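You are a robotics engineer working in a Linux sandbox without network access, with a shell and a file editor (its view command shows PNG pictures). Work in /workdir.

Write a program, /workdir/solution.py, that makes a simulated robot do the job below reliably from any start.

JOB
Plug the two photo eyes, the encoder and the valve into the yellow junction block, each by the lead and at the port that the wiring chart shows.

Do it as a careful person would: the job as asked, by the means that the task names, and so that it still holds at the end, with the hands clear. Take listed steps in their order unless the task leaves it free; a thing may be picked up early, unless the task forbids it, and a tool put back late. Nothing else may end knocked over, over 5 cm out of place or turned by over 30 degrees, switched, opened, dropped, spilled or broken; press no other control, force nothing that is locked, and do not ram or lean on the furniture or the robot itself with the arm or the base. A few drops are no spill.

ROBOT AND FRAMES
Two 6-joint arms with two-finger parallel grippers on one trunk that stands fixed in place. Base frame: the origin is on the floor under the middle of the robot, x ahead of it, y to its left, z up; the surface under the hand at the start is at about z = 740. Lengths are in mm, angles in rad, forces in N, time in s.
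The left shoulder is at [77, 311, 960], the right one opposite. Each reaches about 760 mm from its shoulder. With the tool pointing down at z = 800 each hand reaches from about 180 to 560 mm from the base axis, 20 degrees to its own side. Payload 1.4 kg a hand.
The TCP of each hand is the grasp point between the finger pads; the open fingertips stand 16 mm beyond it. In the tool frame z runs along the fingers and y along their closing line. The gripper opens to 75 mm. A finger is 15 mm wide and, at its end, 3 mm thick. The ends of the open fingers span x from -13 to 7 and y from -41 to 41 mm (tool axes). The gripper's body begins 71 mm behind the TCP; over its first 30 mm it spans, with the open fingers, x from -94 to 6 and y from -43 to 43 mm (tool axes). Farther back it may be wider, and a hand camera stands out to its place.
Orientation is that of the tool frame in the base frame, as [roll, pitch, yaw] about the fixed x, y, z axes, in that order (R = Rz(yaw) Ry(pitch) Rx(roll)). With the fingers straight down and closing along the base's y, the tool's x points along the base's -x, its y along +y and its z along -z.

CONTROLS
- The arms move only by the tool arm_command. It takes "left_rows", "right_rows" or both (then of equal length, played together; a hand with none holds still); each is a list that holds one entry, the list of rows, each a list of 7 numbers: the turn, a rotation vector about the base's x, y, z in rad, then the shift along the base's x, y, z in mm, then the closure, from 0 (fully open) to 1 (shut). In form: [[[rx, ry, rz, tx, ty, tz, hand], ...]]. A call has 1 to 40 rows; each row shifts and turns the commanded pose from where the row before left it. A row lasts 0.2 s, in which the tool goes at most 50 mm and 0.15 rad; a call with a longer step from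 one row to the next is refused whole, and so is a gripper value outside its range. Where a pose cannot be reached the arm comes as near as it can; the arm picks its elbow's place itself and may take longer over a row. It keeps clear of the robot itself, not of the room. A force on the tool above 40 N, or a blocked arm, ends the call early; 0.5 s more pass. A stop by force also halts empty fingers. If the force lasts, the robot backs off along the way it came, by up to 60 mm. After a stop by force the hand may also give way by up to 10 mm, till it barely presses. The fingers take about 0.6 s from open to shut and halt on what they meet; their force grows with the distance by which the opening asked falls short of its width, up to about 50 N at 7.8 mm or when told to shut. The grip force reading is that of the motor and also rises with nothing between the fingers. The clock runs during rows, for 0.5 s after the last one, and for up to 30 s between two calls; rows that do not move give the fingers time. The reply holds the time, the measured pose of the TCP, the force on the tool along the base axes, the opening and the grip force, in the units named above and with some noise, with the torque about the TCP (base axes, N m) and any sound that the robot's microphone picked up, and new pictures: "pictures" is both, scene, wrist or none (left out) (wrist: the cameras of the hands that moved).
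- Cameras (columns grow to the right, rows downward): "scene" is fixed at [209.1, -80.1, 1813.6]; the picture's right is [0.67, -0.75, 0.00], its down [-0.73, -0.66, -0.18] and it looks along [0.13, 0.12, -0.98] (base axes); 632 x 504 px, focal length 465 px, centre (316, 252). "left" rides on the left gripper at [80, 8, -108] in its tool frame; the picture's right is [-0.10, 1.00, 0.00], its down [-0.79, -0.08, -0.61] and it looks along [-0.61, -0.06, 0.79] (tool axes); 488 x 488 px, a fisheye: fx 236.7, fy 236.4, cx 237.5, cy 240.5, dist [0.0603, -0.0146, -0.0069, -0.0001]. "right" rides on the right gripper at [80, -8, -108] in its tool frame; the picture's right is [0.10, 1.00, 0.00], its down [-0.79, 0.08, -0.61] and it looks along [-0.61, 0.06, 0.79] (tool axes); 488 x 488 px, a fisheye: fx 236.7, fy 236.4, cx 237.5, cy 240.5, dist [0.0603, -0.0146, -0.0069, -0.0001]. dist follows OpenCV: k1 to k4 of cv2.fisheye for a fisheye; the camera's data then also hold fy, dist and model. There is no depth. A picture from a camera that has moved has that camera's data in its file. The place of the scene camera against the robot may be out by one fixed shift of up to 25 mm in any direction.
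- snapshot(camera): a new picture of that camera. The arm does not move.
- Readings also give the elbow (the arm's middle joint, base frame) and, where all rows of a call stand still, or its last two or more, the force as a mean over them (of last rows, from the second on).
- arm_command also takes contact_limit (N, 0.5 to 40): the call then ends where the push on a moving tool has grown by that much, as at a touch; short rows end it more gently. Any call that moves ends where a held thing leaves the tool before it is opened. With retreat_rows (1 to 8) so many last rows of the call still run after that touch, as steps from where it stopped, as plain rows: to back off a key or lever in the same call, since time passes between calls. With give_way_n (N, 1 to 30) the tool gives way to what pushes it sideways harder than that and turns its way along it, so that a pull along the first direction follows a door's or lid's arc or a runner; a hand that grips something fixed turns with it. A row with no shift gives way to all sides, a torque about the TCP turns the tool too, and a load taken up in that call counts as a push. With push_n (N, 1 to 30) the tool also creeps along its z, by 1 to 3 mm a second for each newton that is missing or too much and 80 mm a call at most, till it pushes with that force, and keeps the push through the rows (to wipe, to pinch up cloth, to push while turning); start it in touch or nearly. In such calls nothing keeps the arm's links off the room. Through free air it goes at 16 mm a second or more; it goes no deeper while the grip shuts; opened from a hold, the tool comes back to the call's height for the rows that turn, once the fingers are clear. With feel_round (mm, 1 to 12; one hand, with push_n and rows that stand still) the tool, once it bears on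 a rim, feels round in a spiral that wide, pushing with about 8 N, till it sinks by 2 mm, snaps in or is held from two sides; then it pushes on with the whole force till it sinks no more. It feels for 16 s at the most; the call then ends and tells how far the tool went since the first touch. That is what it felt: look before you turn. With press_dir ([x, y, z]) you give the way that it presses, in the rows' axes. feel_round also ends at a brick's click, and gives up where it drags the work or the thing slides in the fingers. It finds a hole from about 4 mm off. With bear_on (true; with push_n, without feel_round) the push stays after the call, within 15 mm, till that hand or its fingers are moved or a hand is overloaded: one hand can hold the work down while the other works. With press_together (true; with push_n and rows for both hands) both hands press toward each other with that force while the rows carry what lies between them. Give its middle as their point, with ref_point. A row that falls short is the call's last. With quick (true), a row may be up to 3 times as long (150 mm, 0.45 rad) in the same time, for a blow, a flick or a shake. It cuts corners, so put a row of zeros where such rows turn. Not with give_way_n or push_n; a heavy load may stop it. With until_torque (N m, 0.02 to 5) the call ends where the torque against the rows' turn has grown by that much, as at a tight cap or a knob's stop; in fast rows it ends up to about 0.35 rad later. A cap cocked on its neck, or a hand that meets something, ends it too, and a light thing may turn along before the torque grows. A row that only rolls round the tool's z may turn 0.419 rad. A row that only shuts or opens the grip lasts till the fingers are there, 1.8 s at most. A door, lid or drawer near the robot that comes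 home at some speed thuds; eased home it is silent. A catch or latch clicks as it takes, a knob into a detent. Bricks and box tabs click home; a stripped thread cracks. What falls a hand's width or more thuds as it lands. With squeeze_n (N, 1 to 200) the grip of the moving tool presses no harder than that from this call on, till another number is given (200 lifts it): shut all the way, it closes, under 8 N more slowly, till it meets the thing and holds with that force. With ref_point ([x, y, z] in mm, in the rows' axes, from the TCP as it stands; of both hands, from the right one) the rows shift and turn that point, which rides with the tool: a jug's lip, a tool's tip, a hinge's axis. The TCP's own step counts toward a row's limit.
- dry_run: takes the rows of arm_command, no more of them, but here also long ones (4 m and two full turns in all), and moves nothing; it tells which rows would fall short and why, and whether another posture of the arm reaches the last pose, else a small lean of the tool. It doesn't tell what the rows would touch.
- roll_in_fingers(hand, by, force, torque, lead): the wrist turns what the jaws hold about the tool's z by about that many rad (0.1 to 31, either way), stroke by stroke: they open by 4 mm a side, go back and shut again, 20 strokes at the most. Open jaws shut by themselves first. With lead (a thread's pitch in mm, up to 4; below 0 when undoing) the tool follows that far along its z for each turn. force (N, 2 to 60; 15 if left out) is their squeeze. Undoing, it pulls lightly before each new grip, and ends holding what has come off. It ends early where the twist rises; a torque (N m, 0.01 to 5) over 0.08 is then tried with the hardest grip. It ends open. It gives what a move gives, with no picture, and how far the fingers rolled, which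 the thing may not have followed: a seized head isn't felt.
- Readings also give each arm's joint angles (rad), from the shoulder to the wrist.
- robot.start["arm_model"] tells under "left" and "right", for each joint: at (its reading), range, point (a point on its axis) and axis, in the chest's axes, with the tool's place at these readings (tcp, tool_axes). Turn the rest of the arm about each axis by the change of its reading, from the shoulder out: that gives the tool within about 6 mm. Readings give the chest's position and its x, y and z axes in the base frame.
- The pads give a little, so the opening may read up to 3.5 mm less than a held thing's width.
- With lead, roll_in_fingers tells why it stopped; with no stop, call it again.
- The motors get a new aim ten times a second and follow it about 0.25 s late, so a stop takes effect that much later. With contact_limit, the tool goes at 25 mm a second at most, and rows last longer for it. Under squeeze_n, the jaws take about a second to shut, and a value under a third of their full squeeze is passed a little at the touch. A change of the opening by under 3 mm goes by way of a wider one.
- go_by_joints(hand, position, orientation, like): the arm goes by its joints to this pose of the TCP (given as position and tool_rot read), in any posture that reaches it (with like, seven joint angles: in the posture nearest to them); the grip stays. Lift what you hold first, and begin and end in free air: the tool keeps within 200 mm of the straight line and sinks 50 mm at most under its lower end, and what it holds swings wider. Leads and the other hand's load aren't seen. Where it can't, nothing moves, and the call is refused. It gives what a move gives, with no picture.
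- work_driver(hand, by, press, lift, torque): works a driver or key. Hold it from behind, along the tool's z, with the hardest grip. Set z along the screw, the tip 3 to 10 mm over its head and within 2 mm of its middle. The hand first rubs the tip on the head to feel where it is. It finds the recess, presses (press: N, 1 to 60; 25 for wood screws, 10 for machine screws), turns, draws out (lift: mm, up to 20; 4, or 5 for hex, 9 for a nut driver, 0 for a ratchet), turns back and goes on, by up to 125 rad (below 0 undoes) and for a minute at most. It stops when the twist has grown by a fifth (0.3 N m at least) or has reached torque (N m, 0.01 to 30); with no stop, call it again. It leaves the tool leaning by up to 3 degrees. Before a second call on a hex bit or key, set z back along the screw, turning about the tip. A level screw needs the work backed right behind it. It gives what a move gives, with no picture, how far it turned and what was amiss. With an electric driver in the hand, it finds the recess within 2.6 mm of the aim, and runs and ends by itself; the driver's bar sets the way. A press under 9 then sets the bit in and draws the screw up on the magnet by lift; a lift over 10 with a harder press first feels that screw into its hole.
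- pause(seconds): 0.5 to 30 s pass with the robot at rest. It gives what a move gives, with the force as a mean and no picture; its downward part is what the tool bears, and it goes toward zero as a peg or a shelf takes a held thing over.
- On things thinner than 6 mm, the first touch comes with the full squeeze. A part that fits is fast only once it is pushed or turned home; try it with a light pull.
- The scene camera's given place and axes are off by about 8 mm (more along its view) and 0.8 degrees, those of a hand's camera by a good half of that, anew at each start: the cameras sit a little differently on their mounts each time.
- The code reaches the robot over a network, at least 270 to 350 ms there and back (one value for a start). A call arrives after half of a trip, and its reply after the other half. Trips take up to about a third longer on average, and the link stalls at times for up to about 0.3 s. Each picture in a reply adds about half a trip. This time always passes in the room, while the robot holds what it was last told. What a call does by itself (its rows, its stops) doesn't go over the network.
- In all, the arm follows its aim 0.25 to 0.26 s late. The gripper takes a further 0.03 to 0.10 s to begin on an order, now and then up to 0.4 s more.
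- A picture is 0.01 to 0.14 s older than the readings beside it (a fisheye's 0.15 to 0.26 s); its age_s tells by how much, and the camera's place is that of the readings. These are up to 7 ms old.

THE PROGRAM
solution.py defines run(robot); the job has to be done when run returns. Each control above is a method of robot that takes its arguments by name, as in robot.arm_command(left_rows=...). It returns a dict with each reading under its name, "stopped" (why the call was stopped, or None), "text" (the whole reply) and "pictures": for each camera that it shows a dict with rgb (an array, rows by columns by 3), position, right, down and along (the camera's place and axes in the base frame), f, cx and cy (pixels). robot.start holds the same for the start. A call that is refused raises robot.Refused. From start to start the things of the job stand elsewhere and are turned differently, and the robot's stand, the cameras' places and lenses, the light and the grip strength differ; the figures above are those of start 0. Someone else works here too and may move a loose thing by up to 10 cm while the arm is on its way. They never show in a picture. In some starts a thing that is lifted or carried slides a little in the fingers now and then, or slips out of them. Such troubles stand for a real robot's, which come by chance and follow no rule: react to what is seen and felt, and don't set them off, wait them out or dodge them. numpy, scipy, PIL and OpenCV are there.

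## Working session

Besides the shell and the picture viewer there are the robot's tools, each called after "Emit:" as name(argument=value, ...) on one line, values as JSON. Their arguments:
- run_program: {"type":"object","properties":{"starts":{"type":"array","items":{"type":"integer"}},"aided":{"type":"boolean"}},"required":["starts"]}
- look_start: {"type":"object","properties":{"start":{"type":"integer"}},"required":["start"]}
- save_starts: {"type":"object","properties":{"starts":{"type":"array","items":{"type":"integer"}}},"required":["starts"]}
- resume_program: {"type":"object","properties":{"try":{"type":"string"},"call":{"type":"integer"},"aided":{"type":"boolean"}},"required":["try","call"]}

Start 0 reads:
time_s: 0.0
left_position: [262.2, 462.8, 973.9]
left_tool_rot: [3.131, 0.0, -3.138]
left_force: [0.3, -0.1, -0.2]
left_wrist_torque: [-0.01, -0.04, 0.02]
left_grip_width: 75.0
left_gripper_force: 0.1
left_joint angles: [-0.581, 0.082, 0.0, 1.765, 1.288, 1.58, -0.578]
left_elbow: [93.5, 321.9, 1224.4]
right_position: [260.9, -463.0, 973.1]
right_tool_rot: [-3.134, -0.002, 3.14]
right_force: [0.2, -0.3, 0.5]
right_wrist_torque: [-0.02, 0.0, 0.02]
right_grip_width: 75.2
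right_gripper_force: 0.0
right_joint angles: [-0.583, 0.082, 0.0, 1.768, 1.29, 1.578, -0.583]
right_elbow: [97.3, -322.3, 1220.6]
chest position: [-0.1, 0.0, 960.2]
chest axes: [[1.0, -0.0004, 0.0], [0.0004, 1.0, 0.0], [0.0, 0.0, 1.0]]
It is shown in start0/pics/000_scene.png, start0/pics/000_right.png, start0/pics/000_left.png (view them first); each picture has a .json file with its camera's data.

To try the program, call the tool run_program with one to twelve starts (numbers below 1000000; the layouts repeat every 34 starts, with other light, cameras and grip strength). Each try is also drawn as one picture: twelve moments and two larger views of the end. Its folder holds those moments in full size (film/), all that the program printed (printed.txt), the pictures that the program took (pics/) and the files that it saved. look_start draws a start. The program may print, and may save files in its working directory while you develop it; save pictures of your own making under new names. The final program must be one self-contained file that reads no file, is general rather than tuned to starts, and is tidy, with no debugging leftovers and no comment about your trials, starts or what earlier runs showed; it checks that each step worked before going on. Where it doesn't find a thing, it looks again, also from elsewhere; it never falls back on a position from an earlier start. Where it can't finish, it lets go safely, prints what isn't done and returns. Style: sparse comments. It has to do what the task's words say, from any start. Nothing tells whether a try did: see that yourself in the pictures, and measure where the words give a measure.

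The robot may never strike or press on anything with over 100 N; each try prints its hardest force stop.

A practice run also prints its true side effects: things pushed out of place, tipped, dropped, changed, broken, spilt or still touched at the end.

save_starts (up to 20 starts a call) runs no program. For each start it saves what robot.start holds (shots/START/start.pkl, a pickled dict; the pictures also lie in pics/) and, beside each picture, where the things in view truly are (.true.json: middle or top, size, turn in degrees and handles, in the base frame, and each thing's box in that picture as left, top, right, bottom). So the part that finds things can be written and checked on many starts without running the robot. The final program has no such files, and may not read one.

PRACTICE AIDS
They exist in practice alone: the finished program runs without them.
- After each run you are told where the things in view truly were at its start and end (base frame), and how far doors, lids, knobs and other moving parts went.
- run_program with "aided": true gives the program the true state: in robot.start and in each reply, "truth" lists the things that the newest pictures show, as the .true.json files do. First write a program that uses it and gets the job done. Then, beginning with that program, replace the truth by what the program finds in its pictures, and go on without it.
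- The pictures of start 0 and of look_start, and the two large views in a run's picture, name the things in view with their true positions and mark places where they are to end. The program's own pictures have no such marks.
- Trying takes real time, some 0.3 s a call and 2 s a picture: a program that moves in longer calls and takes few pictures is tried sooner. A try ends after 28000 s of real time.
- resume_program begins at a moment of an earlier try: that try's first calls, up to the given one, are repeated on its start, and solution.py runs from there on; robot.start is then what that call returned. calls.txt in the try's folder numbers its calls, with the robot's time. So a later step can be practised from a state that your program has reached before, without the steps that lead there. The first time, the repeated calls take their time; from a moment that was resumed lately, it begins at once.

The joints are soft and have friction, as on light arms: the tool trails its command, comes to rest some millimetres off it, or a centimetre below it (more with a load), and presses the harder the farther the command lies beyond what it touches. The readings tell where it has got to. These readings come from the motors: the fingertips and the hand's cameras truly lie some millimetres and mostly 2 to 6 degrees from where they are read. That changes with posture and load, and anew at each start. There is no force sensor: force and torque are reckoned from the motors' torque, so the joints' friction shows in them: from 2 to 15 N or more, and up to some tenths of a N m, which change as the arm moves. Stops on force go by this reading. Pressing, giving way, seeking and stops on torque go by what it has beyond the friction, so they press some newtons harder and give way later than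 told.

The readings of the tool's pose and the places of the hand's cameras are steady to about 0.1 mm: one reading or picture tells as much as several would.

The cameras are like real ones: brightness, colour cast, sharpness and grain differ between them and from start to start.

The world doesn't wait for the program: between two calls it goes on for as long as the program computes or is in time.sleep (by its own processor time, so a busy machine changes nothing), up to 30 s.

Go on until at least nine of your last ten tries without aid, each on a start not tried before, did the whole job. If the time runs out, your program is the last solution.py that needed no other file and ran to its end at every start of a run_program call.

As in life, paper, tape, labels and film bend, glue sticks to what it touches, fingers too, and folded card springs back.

```bash
cd /workdir; ls -laR . | head -60; cat start0/pics/*.json; nproc; free -g; python3 -c "import cv2, numpy, scipy; print(cv2.__version__, numpy.__version__, scipy.__version__)"; python3 --version
```

```text
.:
total 16
drwxr-xr-x  4 agent agent 4096 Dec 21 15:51 .
drwxr-xr-x 22 root  root  4096 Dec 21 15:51 ..
drwxr-xr-x  2 agent agent 4096 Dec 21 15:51 pics
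drwxr-xr-x  3 agent agent 4096 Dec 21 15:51 start0

./pics:
total 8
drwxr-xr-x 2 agent agent 4096 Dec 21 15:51 .
drwxr-xr-x 4 agent agent 4096 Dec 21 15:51 ..

./start0:
total 12
drwxr-xr-x 3 agent agent 4096 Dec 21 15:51 .
drwxr-xr-x 4 agent agent 4096 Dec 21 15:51 ..
drwxr-xr-x 2 agent agent 4096 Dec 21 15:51 pics

./start0/pics:
total 1044
drwxr-xr-x 2 agent agent   4096 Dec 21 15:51 .
drwxr-xr-x 3 agent agent   4096 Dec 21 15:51 ..
-rw-r--r-- 1 agent agent    274 Jan  1  1970 000_left.json
-rw-r--r-- 1 agent agent 274155 Jan  1  1970 000_left.png
-rw-r--r-- 1 agent agent    276 Jan  1  1970 000_right.json
-rw-r--r-- 1 agent agent 297882 Jan  1  1970 000_right.png
-rw-r--r-- 1 agent agent    195 Jan  1  1970 000_scene.json
-rw-r--r-- 1 agent agent 471866 Jan  1  1970 000_scene.png
{"position": [181.3, 469.0, 1080.3], "right": [0.0933, 0.9956, 0.0092], "down": [0.7869, -0.0794, 0.612], "along": [0.6101, -0.0499, -0.7908], "f": 236.7, "cx": 237.5, "cy": 240.5, "fy": 236.4, "dist": [0.0603, -0.0146, -0.0069, -0.0001], "model": "fisheye", "age_s": 0.169}{"position": [180.9, -470.4, 1080.2], "right": [-0.0966, 0.9953, -0.0081], "down": [0.7878, 0.0814, 0.6106], "along": [0.6083, 0.0527, -0.7919], "f": 236.7, "cx": 237.5, "cy": 240.5, "fy": 236.4, "dist": [0.0603, -0.0146, -0.0069, -0.0001], "model": "fisheye", "age_s": 0.172}{"position": [209.1, -80.1, 1813.6], "right": [0.666, -0.7459, 0.0], "down": [-0.7339, -0.6553, -0.1786], "along": [0.1332, 0.1189, -0.9839], "f": 464.8, "cx": 316.0, "cy": 252.0, "age_s": 0.103}2
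               total        used        free      shared  buff/cache   available
Mem:               3           0           3           0           0           3
Swap:              0           0           0
4.12.0 2.3.5 1.16.1
Python 3.13.15
```

View /workdir/start0/pics/000_scene.png

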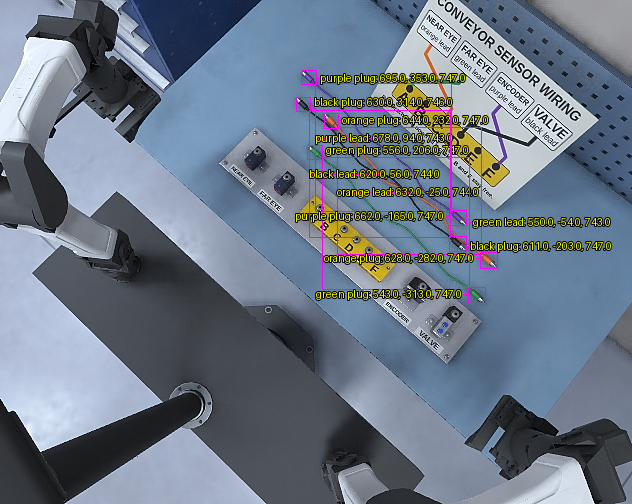

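View /workdir/start0/pics/000_right.png

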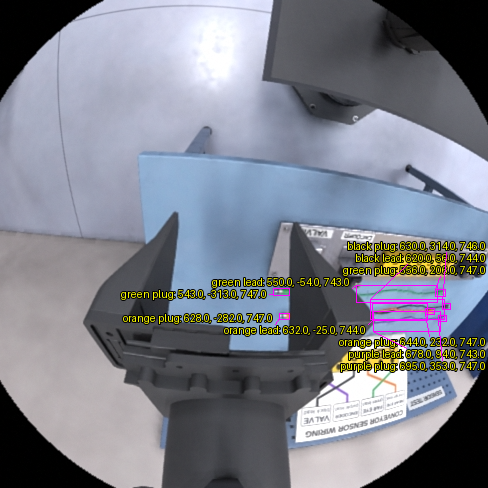

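View /workdir/start0/pics/000_left.png

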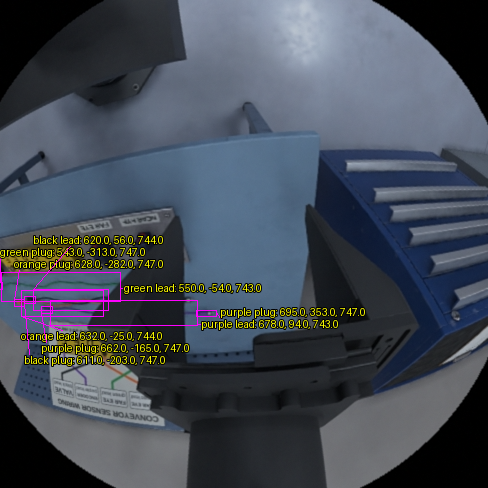

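Emit:
save_starts(starts=[0,1,2,3,4,5,6,7,8,9,10,11,12,13,14,15,16,17,18,19])

```text
shots/0: start.pkl, pics/000_scene.true.json, pics/000_right.true.json, pics/000_left.true.json
shots/1: start.pkl, pics/000_scene.true.json, pics/000_right.true.json, pics/000_left.true.json
shots/2: start.pkl, pics/000_scene.true.json, pics/000_right.true.json, pics/000_left.true.json
shots/3: start.pkl, pics/000_scene.true.json, pics/000_right.true.json, pics/000_left.true.json
shots/4: start.pkl, pics/000_scene.true.json, pics/000_right.true.json, pics/000_left.true.json
shots/5: start.pkl, pics/000_scene.true.json, pics/000_right.true.json, pics/000_left.true.json
shots/6: start.pkl, pics/000_scene.true.json, pics/000_right.true.json, pics/000_left.true.json
shots/7: start.pkl, pics/000_scene.true.json, pics/000_right.true.json, pics/000_left.true.json
shots/8: start.pkl, pics/000_scene.true.json, pics/000_right.true.json, pics/000_left.true.json
shots/9: start.pkl, pics/000_scene.true.json, pics/000_right.true.json, pics/000_left.true.json
shots/10: start.pkl, pics/000_scene.true.json, pics/000_right.true.json, pics/000_left.true.json
shots/11: start.pkl, pics/000_scene.true.json, pics/000_right.true.json, pics/000_left.true.json
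shots/12: start.pkl, pics/000_scene.true.json, pics/000_right.true.json, pics/000_left.true.json
shots/13: start.pkl, pics/000_scene.true.json, pics/000_right.true.json, pics/000_left.true.json
shots/14: start.pkl, pics/000_scene.true.json, pics/000_right.true.json, pics/000_left.true.json
shots/15: start.pkl, pics/000_scene.true.json, pics/000_right.true.json, pics/000_left.true.json
shots/16: start.pkl, pics/000_scene.true.json, pics/000_right.true.json, pics/000_left.true.json
shots/17: start.pkl, pics/000_scene.true.json, pics/000_right.true.json, pics/000_left.true.json
shots/18: start.pkl, pics/000_scene.true.json, pics/000_right.true.json, pics/000_left.true.json
shots/19: start.pkl, pics/000_scene.true.json, pics/000_right.true.json, pics/000_left.true.json
```

Emit:
look_start(start=1)

```text
time_s: 0.0
left_position: [262.6, 462.9, 971.8]
left_tool_rot: [3.134, 0.002, -3.14]
left_force: [1.1, -0.3, 0.9]
left_wrist_torque: [0.01, -0.03, 0.02]
left_grip_width: 75.0
left_gripper_force: 0.0
left_joint angles: [-0.581, 0.084, 0.0, 1.77, 1.283, 1.576, -0.579]
left_elbow: [91.3, 323.7, 1224.9]
right_position: [258.9, -460.8, 1012.1]
right_tool_rot: [-3.131, -0.002, 3.138]
right_force: [0.4, 0.0, -0.3]
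right_wrist_torque: [-0.02, 0.0, -0.01]
right_grip_width: 75.2
right_gripper_force: 0.1
right_joint angles: [-0.579, 0.075, 0.0, 1.62, 1.442, 1.581, -0.576]
right_elbow: [91.0, -323.5, 1223.1]
chest position: [0.1, 0.0, 959.9]
chest axes: [[1.0, -0.0004, 0.0], [0.0004, 1.0, 0.0], [0.0, 0.0, 1.0]]
pictures: runs/002_start1/pics/000_scene.png, runs/002_start1/pics/000_right.png, runs/002_start1/pics/000_left.png
```

```bash
cd /workdir; ls -R shots/0 runs; cat shots/0/pics/000_scene.true.json; echo; python3 -c "
import pickle
d=pickle.load(open('shots/0/start.pkl','rb'))
for k,v in d.items():
    if k=='pictures':
        for c,p in v.items(): print(c,{a:(b.shape if hasattr(b,'shape') else b) for a,b in p.items()})
    else: print(k,repr(v))
"
```

```text
runs:
002_start1

runs/002_start1:
pics

runs/002_start1/pics:
000_left.json
000_left.png
000_right.json
000_right.png
000_scene.json
000_scene.png

shots/0:
pics
start.pkl

shots/0/pics:
000_left.json
000_left.png
000_left.true.json
000_right.json
000_right.png
000_right.true.json
000_scene.json
000_scene.png
000_scene.true.json
{"time_s": 0.0, "things": [{"name": "orange lead", "centre": [632.0, -25.0, 744.0], "corners": [[629.0, -260.0, 747.0], [629.0, -260.0, 747.0], [641.0, 209.0, 747.0], [641.0, 209.0, 747.0]], "top_z": 748.0, "box": [337, 127, 481, 254]}, {"name": "orange plug", "centre": [644.0, 232.0, 747.0], "size": [14.0, 14.0, 50.0], "yaw": 173.0, "tilt": 90, "foot_top_z": [739.0, 755.0], "box": [324, 113, 338, 128]}, {"name": "orange plug", "centre": [628.0, -282.0, 747.0], "size": [14.0, 14.0, 50.0], "yaw": -1.0, "tilt": 90, "foot_top_z": [740.0, 754.0], "box": [480, 252, 497, 268]}, {"name": "green lead", "centre": [550.0, -54.0, 743.0], "corners": [[544.0, -291.0, 747.0], [544.0, -291.0, 747.0], [555.0,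 183.0, 747.0], [555.0, 183.0, 747.0]], "top_z": 747.0, "box": [322, 157, 469, 289]}, {"name": "green plug", "centre": [556.0, 206.0, 747.0], "size": [14.0, 14.0, 50.0], "yaw": -1.0, "tilt": 90, "foot_top_z": [740.0, 754.0], "box": [307, 145, 322, 159]}, {"name": "green plug", "centre": [543.0, -313.0, 747.0], "size": [14.0, 14.0, 50.0], "yaw": 178.0, "tilt": 90, "foot_top_z": [740.0, 754.0], "box": [468, 287, 485, 303]}, {"name": "purple lead", "centre": [678.0, 94.0, 743.0], "corners": [[663.0, -142.0, 747.0], [694.0, 331.0, 747.0], [694.0, 331.0, 747.0], [663.0, -142.0, 747.0]], "top_z": 747.0, "box": [315, 83, 451, 211]}, {"name": "purple plug", "centre": [695.0, 353.0, 747.0], "size": [14.0, 14.0, 50.0], "yaw": 176.0, "tilt": 90, "foot_top_z": [740.0, 754.0], "box": [301, 70, 316, 84]}, {"name": "purple plug", "centre": [662.0, -165.0, 747.0], "size": [14.0, 14.0, 50.0], "yaw": -3.0, "tilt": 90, "foot_top_z": [740.0, 754.0], "box": [450, 210, 466, 225]}, {"name": "black lead", "centre": [620.0, 56.0, 744.0], "corners": [[612.0, -180.0, 747.0], [612.0, -180.0, 747.0], [628.0, 292.0, 746.0], [628.0, 292.0, 746.0]], "top_z": 747.0, "box": [309, 110, 450, 237]}, {"name": "black plug", "centre": [630.0, 314.0, 746.0], "size": [14.0, 14.0, 50.0], "yaw": -5.0, "tilt": 90, "foot_top_z": [737.0, 756.0], "box": [296, 97, 310, 111]}, {"name": "black plug", "centre": [611.0, -203.0, 747.0], "size": [14.0, 14.0, 50.0], "yaw": -180.0, "tilt": 89, "foot_top_z": [737.0, 756.0], "box": [449, 236, 466, 251]}]}
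stopped None
text 'time_s: 0.0\nleft_position: [262.2, 462.8, 973.9]\nleft_tool_rot: [3.131, 0.0, -3.138]\nleft_force: [0.3, -0.1, -0.2]\nleft_wrist_torque: [-0.01, -0.04, 0.02]\nleft_grip_width: 75.0\nleft_gripper_force: 0.1\nleft_joint angles: [-0.581, 0.082, 0.0, 1.765, 1.288, 1.58, -0.578]\nleft_elbow: [93.5, 321.9, 1224.4]\nright_position: [260.9, -463.0, 973.1]\nright_tool_rot: [-3.134, -0.002, 3.14]\nright_force: [0.2, -0.3, 0.5]\nright_wrist_torque: [-0.02, 0.0, 0.02]\nright_grip_width: 75.2\nright_gripper_force: 0.0\nright_joint angles: [-0.583, 0.082, 0.0, 1.768, 1.29, 1.578, -0.583]\nright_elbow: [97.3, -322.3, 1220.6]\nchest position: [-0.1, 0.0, 960.2]\nchest axes: [[1.0, -0.0004, 0.0], [0.0004, 1.0, 0.0], [0.0, 0.0, 1.0]]'
time_s 0.0
left_position [262.2, 462.8, 973.9]
left_tool_rot [3.131, 0.0, -3.138]
left_force [0.3, -0.1, -0.2]
left_wrist_torque [-0.01, -0.04, 0.02]
left_grip_width 75.0
left_gripper_force 0.1
left_joint angles [-0.581, 0.082, 0.0, 1.765, 1.288, 1.58, -0.578]
left_elbow [93.5, 321.9, 1224.4]
right_position [260.9, -463.0, 973.1]
right_tool_rot [-3.134, -0.002, 3.14]
right_force [0.2, -0.3, 0.5]
right_wrist_torque [-0.02, 0.0, 0.02]
right_grip_width 75.2
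right_gripper_force 0.0
right_joint angles [-0.583, 0.082, 0.0, 1.768, 1.29, 1.578, -0.583]
right_elbow [97.3, -322.3, 1220.6]
chest position [-0.1, 0.0, 960.2]
chest axes [[1.0, -0.0004, 0.0], [0.0004, 1.0, 0.0], [0.0, 0.0, 1.0]]
scene {'position': (3,), 'right': (3,), 'down': (3,), 'along': (3,), 'f': 464.8, 'cx': 316.0, 'cy': 252.0, 'age_s': 0.103, 'rgb': (504, 632, 3)}
right {'position': (3,), 'right': (3,), 'down': (3,), 'along': (3,), 'f': 236.7, 'cx': 237.5, 'cy': 240.5, 'fy': 236.4, 'dist': (4,), 'model': 'fisheye', 'age_s': 0.172, 'rgb': (488, 488, 3)}
left {'position': (3,), 'right': (3,), 'down': (3,), 'along': (3,), 'f': 236.7, 'cx': 237.5, 'cy': 240.5, 'fy': 236.4, 'dist': (4,), 'model': 'fisheye', 'age_s': 0.169, 'rgb': (488, 488, 3)}
arm_model {'left': {'at': [-0.58119, 0.08273, 0.0, 1.76453, 1.28875, 1.57882, -0.57718], 'range': [[-2.58309, 3.01942], [-1.53589, 2.05949], [0.0, 0.0], [0.03491, 3.05433], [-1.53589, 1.53589], [0.03491, 3.10669], [-2.05949, 2.05949]], 'point': [[60.0, 300.0, -40.9], [76.7, 311.0, 0.0], [76.7, 311.0, 0.0], [94.9, 322.9, 263.1], [305.6, 461.3, 254.0], [339.0, 483.3, 180.2], [306.0, 461.9, 144.7]], 'axis': [[0.0, 0.0, -1.0], [-0.5491, 0.8358, 0.0], [0.0, 0.0, 0.0], [-0.5491, 0.8358, 0.0], [-0.5491, 0.8358, 0.0], [0.8358, 0.549, 0.0056], [-0.0003, -0.0098, 1.0]], 'slides': [False, False, False, False, False, False, False], 'tcp': [262.0, 463.0, 13.7], 'tool_axes': [[-1.0, -0.0041, -0.0004], [-0.0041, 0.9999, 0.0098], [0.0003, 0.0098, -1.0]]}, 'right': {'at': [-0.58311, 0.08151, 0.0, 1.76767, 1.28962, 1.57795, -0.58224], 'range': [[-2.58309, 3.01942], [-1.53589, 2.05949], [0.0, 0.0], [0.03491, 3.05433], [-1.53589, 1.53589], [0.03491, 3.10669], [-2.05949, 2.05949]], 'point': [[60.0, -300.0, -40.9], [76.7, -311.0, 0.0], [76.7, -311.0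, 0.0], [94.7, -322.8, 263.1], [305.0, -461.6, 253.5], [338.2, -483.5, 179.6], [305.2, -462.0, 144.2]], 'axis': [[0.0, 0.0, 1.0], [0.5507, 0.8347, 0.0], [0.0, 0.0, 0.0], [0.5507, 0.8347, 0.0], [0.5507, 0.8347, 0.0], [-0.8347, 0.5507, -0.0029], [-0.0016, -0.0076, -1.0]], 'slides': [False, False, False, False, False, False, False], 'tcp': [261.0, -463.0, 13.3], 'tool_axes': [[-1.0, 0.0009, 0.0016], [0.0009, 1.0, -0.0076], [-0.0016, -0.0076, -1.0]]}}
```

Emit:
save_starts(starts=[20,21,22,23,24,25,26,27,28,29,30,31,32,33])

```text
shots/20: start.pkl, pics/000_scene.true.json, pics/000_right.true.json, pics/000_left.true.json
start 21: the simulator could not run this start; take another
shots/22: start.pkl, pics/000_scene.true.json, pics/000_right.true.json, pics/000_left.true.json
shots/23: start.pkl, pics/000_scene.true.json, pics/000_right.true.json, pics/000_left.true.json
shots/24: start.pkl, pics/000_scene.true.json, pics/000_right.true.json, pics/000_left.true.json
shots/25: start.pkl, pics/000_scene.true.json, pics/000_right.true.json, pics/000_left.true.json
shots/26: start.pkl, pics/000_scene.true.json, pics/000_right.true.json, pics/000_left.true.json
shots/27: start.pkl, pics/000_scene.true.json, pics/000_right.true.json, pics/000_left.true.json
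shots/28: start.pkl, pics/000_scene.true.json, pics/000_right.true.json, pics/000_left.true.json
shots/29: start.pkl, pics/000_scene.true.json, pics/000_right.true.json, pics/000_left.true.json
shots/30: start.pkl, pics/000_scene.true.json, pics/000_right.true.json, pics/000_left.true.json
shots/31: start.pkl, pics/000_scene.true.json, pics/000_right.true.json, pics/000_left.true.json
shots/32: start.pkl, pics/000_scene.true.json, pics/000_right.true.json, pics/000_left.true.json
shots/33: start.pkl, pics/000_scene.true.json, pics/000_right.true.json, pics/000_left.true.json
```

View /workdir/runs/002_start1/pics/000_scene.png

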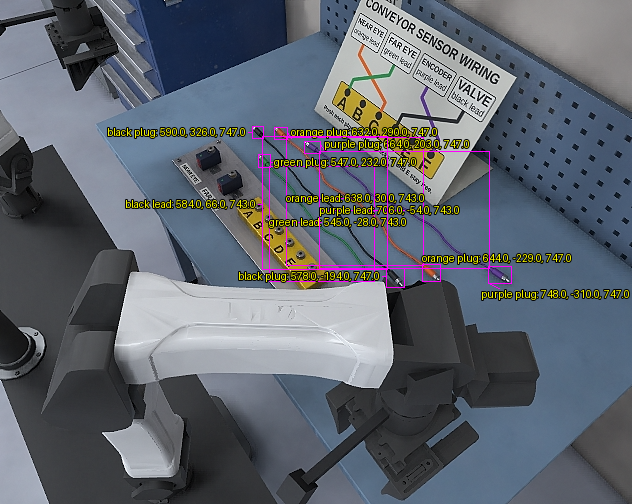

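```bash
cd /workdir; mkdir -p dev view; cat > dev/mont.py <<'E'
import pickle, numpy as np, cv2, os
ids=[i for i in range(34) if os.path.exists(f'shots/{i}/start.pkl')]
for k in range(0,len(ids),6):
    ims=[]
    for i in ids[k:k+6]:
        d=pickle.load(open(f'shots/{i}/start.pkl','rb'))
        p=d['pictures']['scene']
        im=p['rgb'][:,:,::-1].copy()
        print(i,im.shape,np.round(p['position']),np.round(p['along'],2),p['f'],d['left_position'],d['right_position'],d['chest position'], d['pictures']['left']['f'],d['pictures']['left']['rgb'].shape)
        im=cv2.resize(im,(632,504))
        cv2.putText(im,str(i),(5,25),0,1,(0,255,255),2)
        ims.append(im)
    while len(ims)<6: ims.append(np.zeros_like(ims[0]))
    cv2.imwrite(f'view/m{k//6}.png',np.vstack([np.hstack(ims[:3]),np.hstack(ims[3:])]))
E
python3 dev/mont.py
```

```text
0 (504, 632, 3) [ 209.  -80. 1814.] [ 0.13  0.12 -0.98] 464.8 [262.2, 462.8, 973.9] [260.9, -463.0, 973.1] [-0.1, 0.0, 960.2] 236.7 (488, 488, 3)
1 (504, 632, 3) [ 130. -547. 1600.] [ 0.35  0.48 -0.81] 520.6 [262.6, 462.9, 971.8] [258.9, -460.8, 1012.1] [0.1, 0.0, 959.9] 236.7 (488, 488, 3)
2 (504, 632, 3) [ 218.  -35. 1832.] [ 0.25  0.11 -0.96] 550.7 [275.7, 446.2, 973.5] [247.2, -482.7, 974.7] [-0.2, -0.0, 960.0] 236.7 (488, 488, 3)
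3 (504, 632, 3) [ 127.  490. 1644.] [ 0.33 -0.4  -0.85] 510.1 [262.5, 463.3, 973.6] [261.6, -463.7, 1005.7] [0.1, 0.2, 960.0] 236.7 (488, 488, 3)
4 (504, 632, 3) [ -84. -610. 1938.] [ 0.38  0.39 -0.84] 692.4 [283.9, 427.6, 971.6] [231.5, -490.7, 973.7] [-0.1, 0.0, 960.0] 236.7 (488, 488, 3)
5 (504, 632, 3) [ 282.  182. 1782.] [ 0.32 -0.16 -0.93] 692.4 [260.0, 460.0, 1011.7] [370.0, -199.3, 974.1] [0.1, 0.0, 959.9] 236.7 (488, 488, 3)
6 (504, 632, 3) [ 375. -668. 1628.] [ 0.13  0.53 -0.84] 656.0 [284.0, 427.6, 972.1] [232.0, -491.3, 1002.2] [-0.1, -0.0, 959.9] 236.7 (488, 488, 3)
7 (504, 632, 3) [ 277. -698. 1508.] [ 0.17  0.68 -0.71] 668.9 [262.1, 462.0, 972.6] [260.6, -463.0, 973.3] [0.0, 0.0, 960.1] 236.7 (488, 488, 3)
8 (504, 632, 3) [ 288. -588. 1624.] [ 0.18  0.55 -0.82] 692.4 [260.3, 461.3, 973.2] [258.9, -460.4, 1013.0] [0.1, 0.1, 960.0] 236.7 (488, 488, 3)
9 (504, 632, 3) [ 250.  674. 1563.] [ 0.29 -0.61 -0.74] 692.4 [248.1, 476.9, 1007.6] [272.3, -445.3, 1010.5] [0.0, 0.0, 960.1] 236.7 (488, 488, 3)
10 (504, 632, 3) [-365.  830. 1421.] [ 0.65 -0.64 -0.42] 692.4 [260.2, 459.9, 1011.5] [259.6, -462.5, 1001.6] [0.1, 0.0, 960.2] 236.7 (488, 488, 3)
11 (504, 632, 3) [-224.  628. 1853.] [ 0.43 -0.51 -0.74] 692.4 [286.1, 419.5, 972.6] [225.4, -496.0, 1030.2] [-0.0, -0.2, 960.1] 236.7 (488, 488, 3)
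12 (504, 632, 3) [ 112.  463. 1635.] [ 0.32 -0.55 -0.77] 692.4 [275.7, 438.4, 971.4] [242.6, -482.6, 1026.5] [-0.0, -0.1, 960.2] 236.7 (488, 488, 3)
13 (504, 632, 3) [  95.   -2. 1790.] [ 0.3  -0.05 -0.95] 460.7 [275.7, 438.4, 973.1] [242.0, -483.0, 1028.0] [-0.0, -0.0, 960.0] 236.7 (488, 488, 3)
14 (504, 632, 3) [ 178. -598. 1584.] [ 0.23  0.49 -0.84] 575.1 [277.3, 444.1, 973.5] [244.0, -480.6, 973.1] [0.1, 0.2, 960.0] 236.7 (488, 488, 3)
15 (504, 632, 3) [ 192.  560. 1614.] [ 0.27 -0.46 -0.85] 552.4 [261.7, 462.2, 973.1] [261.4, -463.9, 1027.2] [-0.1, -0.1, 960.2] 236.7 (488, 488, 3)
16 (504, 632, 3) [ 306. -674. 1572.] [ 0.23  0.64 -0.73] 692.4 [259.6, 460.1, 973.3] [259.3, -459.7, 1010.1] [-0.0, -0.2, 960.0] 236.7 (488, 488, 3)
17 (504, 632, 3) [ 210. -634. 1553.] [ 0.22  0.58 -0.79] 578.2 [262.0, 462.7, 973.9] [260.9, -463.4, 1002.5] [-0.0, -0.2, 960.0] 236.7 (488, 488, 3)
18 (504, 632, 3) [ 244. -492. 1673.] [ 0.28  0.48 -0.83] 674.9 [262.0, 462.1, 973.8] [260.1, -462.7, 1012.5] [-0.1, 0.1, 960.0] 236.7 (488, 488, 3)
19 (504, 632, 3) [ 228.   32. 1838.] [ 0.22 -0.07 -0.97] 471.6 [260.1, 459.0, 1024.2] [259.2, -461.0, 1026.4] [-0.0, -0.0, 960.0] 236.7 (488, 488, 3)
20 (504, 632, 3) [ 234.  793. 1125.] [ 0.28 -0.89 -0.35] 677.6 [319.1, 97.6, 974.3] [261.6, -464.5, 973.5] [0.0, 0.0, 960.0] 236.7 (488, 488, 3)
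22 (504, 632, 3) [ 138.  452. 1677.] [ 0.35 -0.48 -0.81] 614.8 [259.6, 459.4, 1020.8] [259.5, -462.5, 973.2] [0.1, 0.2, 960.0] 236.7 (488, 488, 3)
23 (504, 632, 3) [ 212. -564. 1610.] [ 0.24  0.46 -0.86] 565.2 [262.2, 462.6, 973.4] [260.5, -463.6, 973.4] [-0.0, -0.2, 959.8] 236.7 (488, 488, 3)
24 (504, 632, 3) [ 298.  670. 1542.] [ 0.19 -0.64 -0.74] 692.4 [262.3, 462.6, 973.0] [258.5, -459.9, 1016.1] [-0.1, -0.0, 959.8] 236.7 (488, 488, 3)
25 (504, 632, 3) [ 392.  846. 1103.] [ 0.09 -0.94 -0.34] 682.4 [303.7, 138.0, 973.9] [260.5, -462.6, 972.8] [-0.1, 0.0, 960.0] 236.7 (488, 488, 3)
26 (504, 632, 3) [ 182.  684. 1343.] [ 0.4  -0.71 -0.58] 692.4 [316.3, 107.3, 974.3] [261.2, -463.2, 973.9] [0.0, 0.0, 960.1] 236.7 (488, 488, 3)
27 (504, 632, 3) [ 281.   20. 1808.] [ 0.17 -0.11 -0.98] 557.6 [301.1, 143.0, 974.7] [260.5, -464.1, 972.7] [-0.1, 0.1, 959.9] 236.7 (488, 488, 3)
28 (504, 632, 3) [  89.  750. 1078.] [ 0.43 -0.86 -0.28] 692.4 [259.4, 87.4, 1011.2] [358.5, -225.9, 974.3] [-0.0, 0.1, 960.0] 236.7 (488, 488, 3)
29 (504, 632, 3) [ 173. -524. 1638.] [ 0.37  0.49 -0.79] 692.4 [262.5, 463.0, 974.4] [261.2, -463.9, 974.1] [-0.1, -0.0, 960.0] 236.7 (488, 488, 3)
30 (504, 632, 3) [ 297. -774. 1460.] [ 0.16  0.69 -0.7 ] 649.2 [285.7, 424.9, 972.8] [230.8, -497.6, 974.2] [0.1, 0.2, 959.9] 236.7 (488, 488, 3)
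31 (504, 632, 3) [ 134.  433. 1695.] [ 0.35 -0.41 -0.84] 568.0 [247.4, 476.0, 973.0] [271.8, -444.8, 972.9] [-0.0, -0.0, 959.9] 236.7 (488, 488, 3)
32 (504, 632, 3) [ 143.  308. 2130.] [ 0.21 -0.26 -0.94] 692.4 [261.7, 462.3, 972.8] [258.6, -460.3, 1023.4] [0.1, 0.1, 960.1] 236.7 (488, 488, 3)
33 (504, 632, 3) [ 132. -383. 1702.] [ 0.33  0.47 -0.82] 681.7 [247.4, 476.6, 972.9] [274.0, -448.0, 973.6] [0.3, -0.2, 960.0] 236.7 (488, 488, 3)
```

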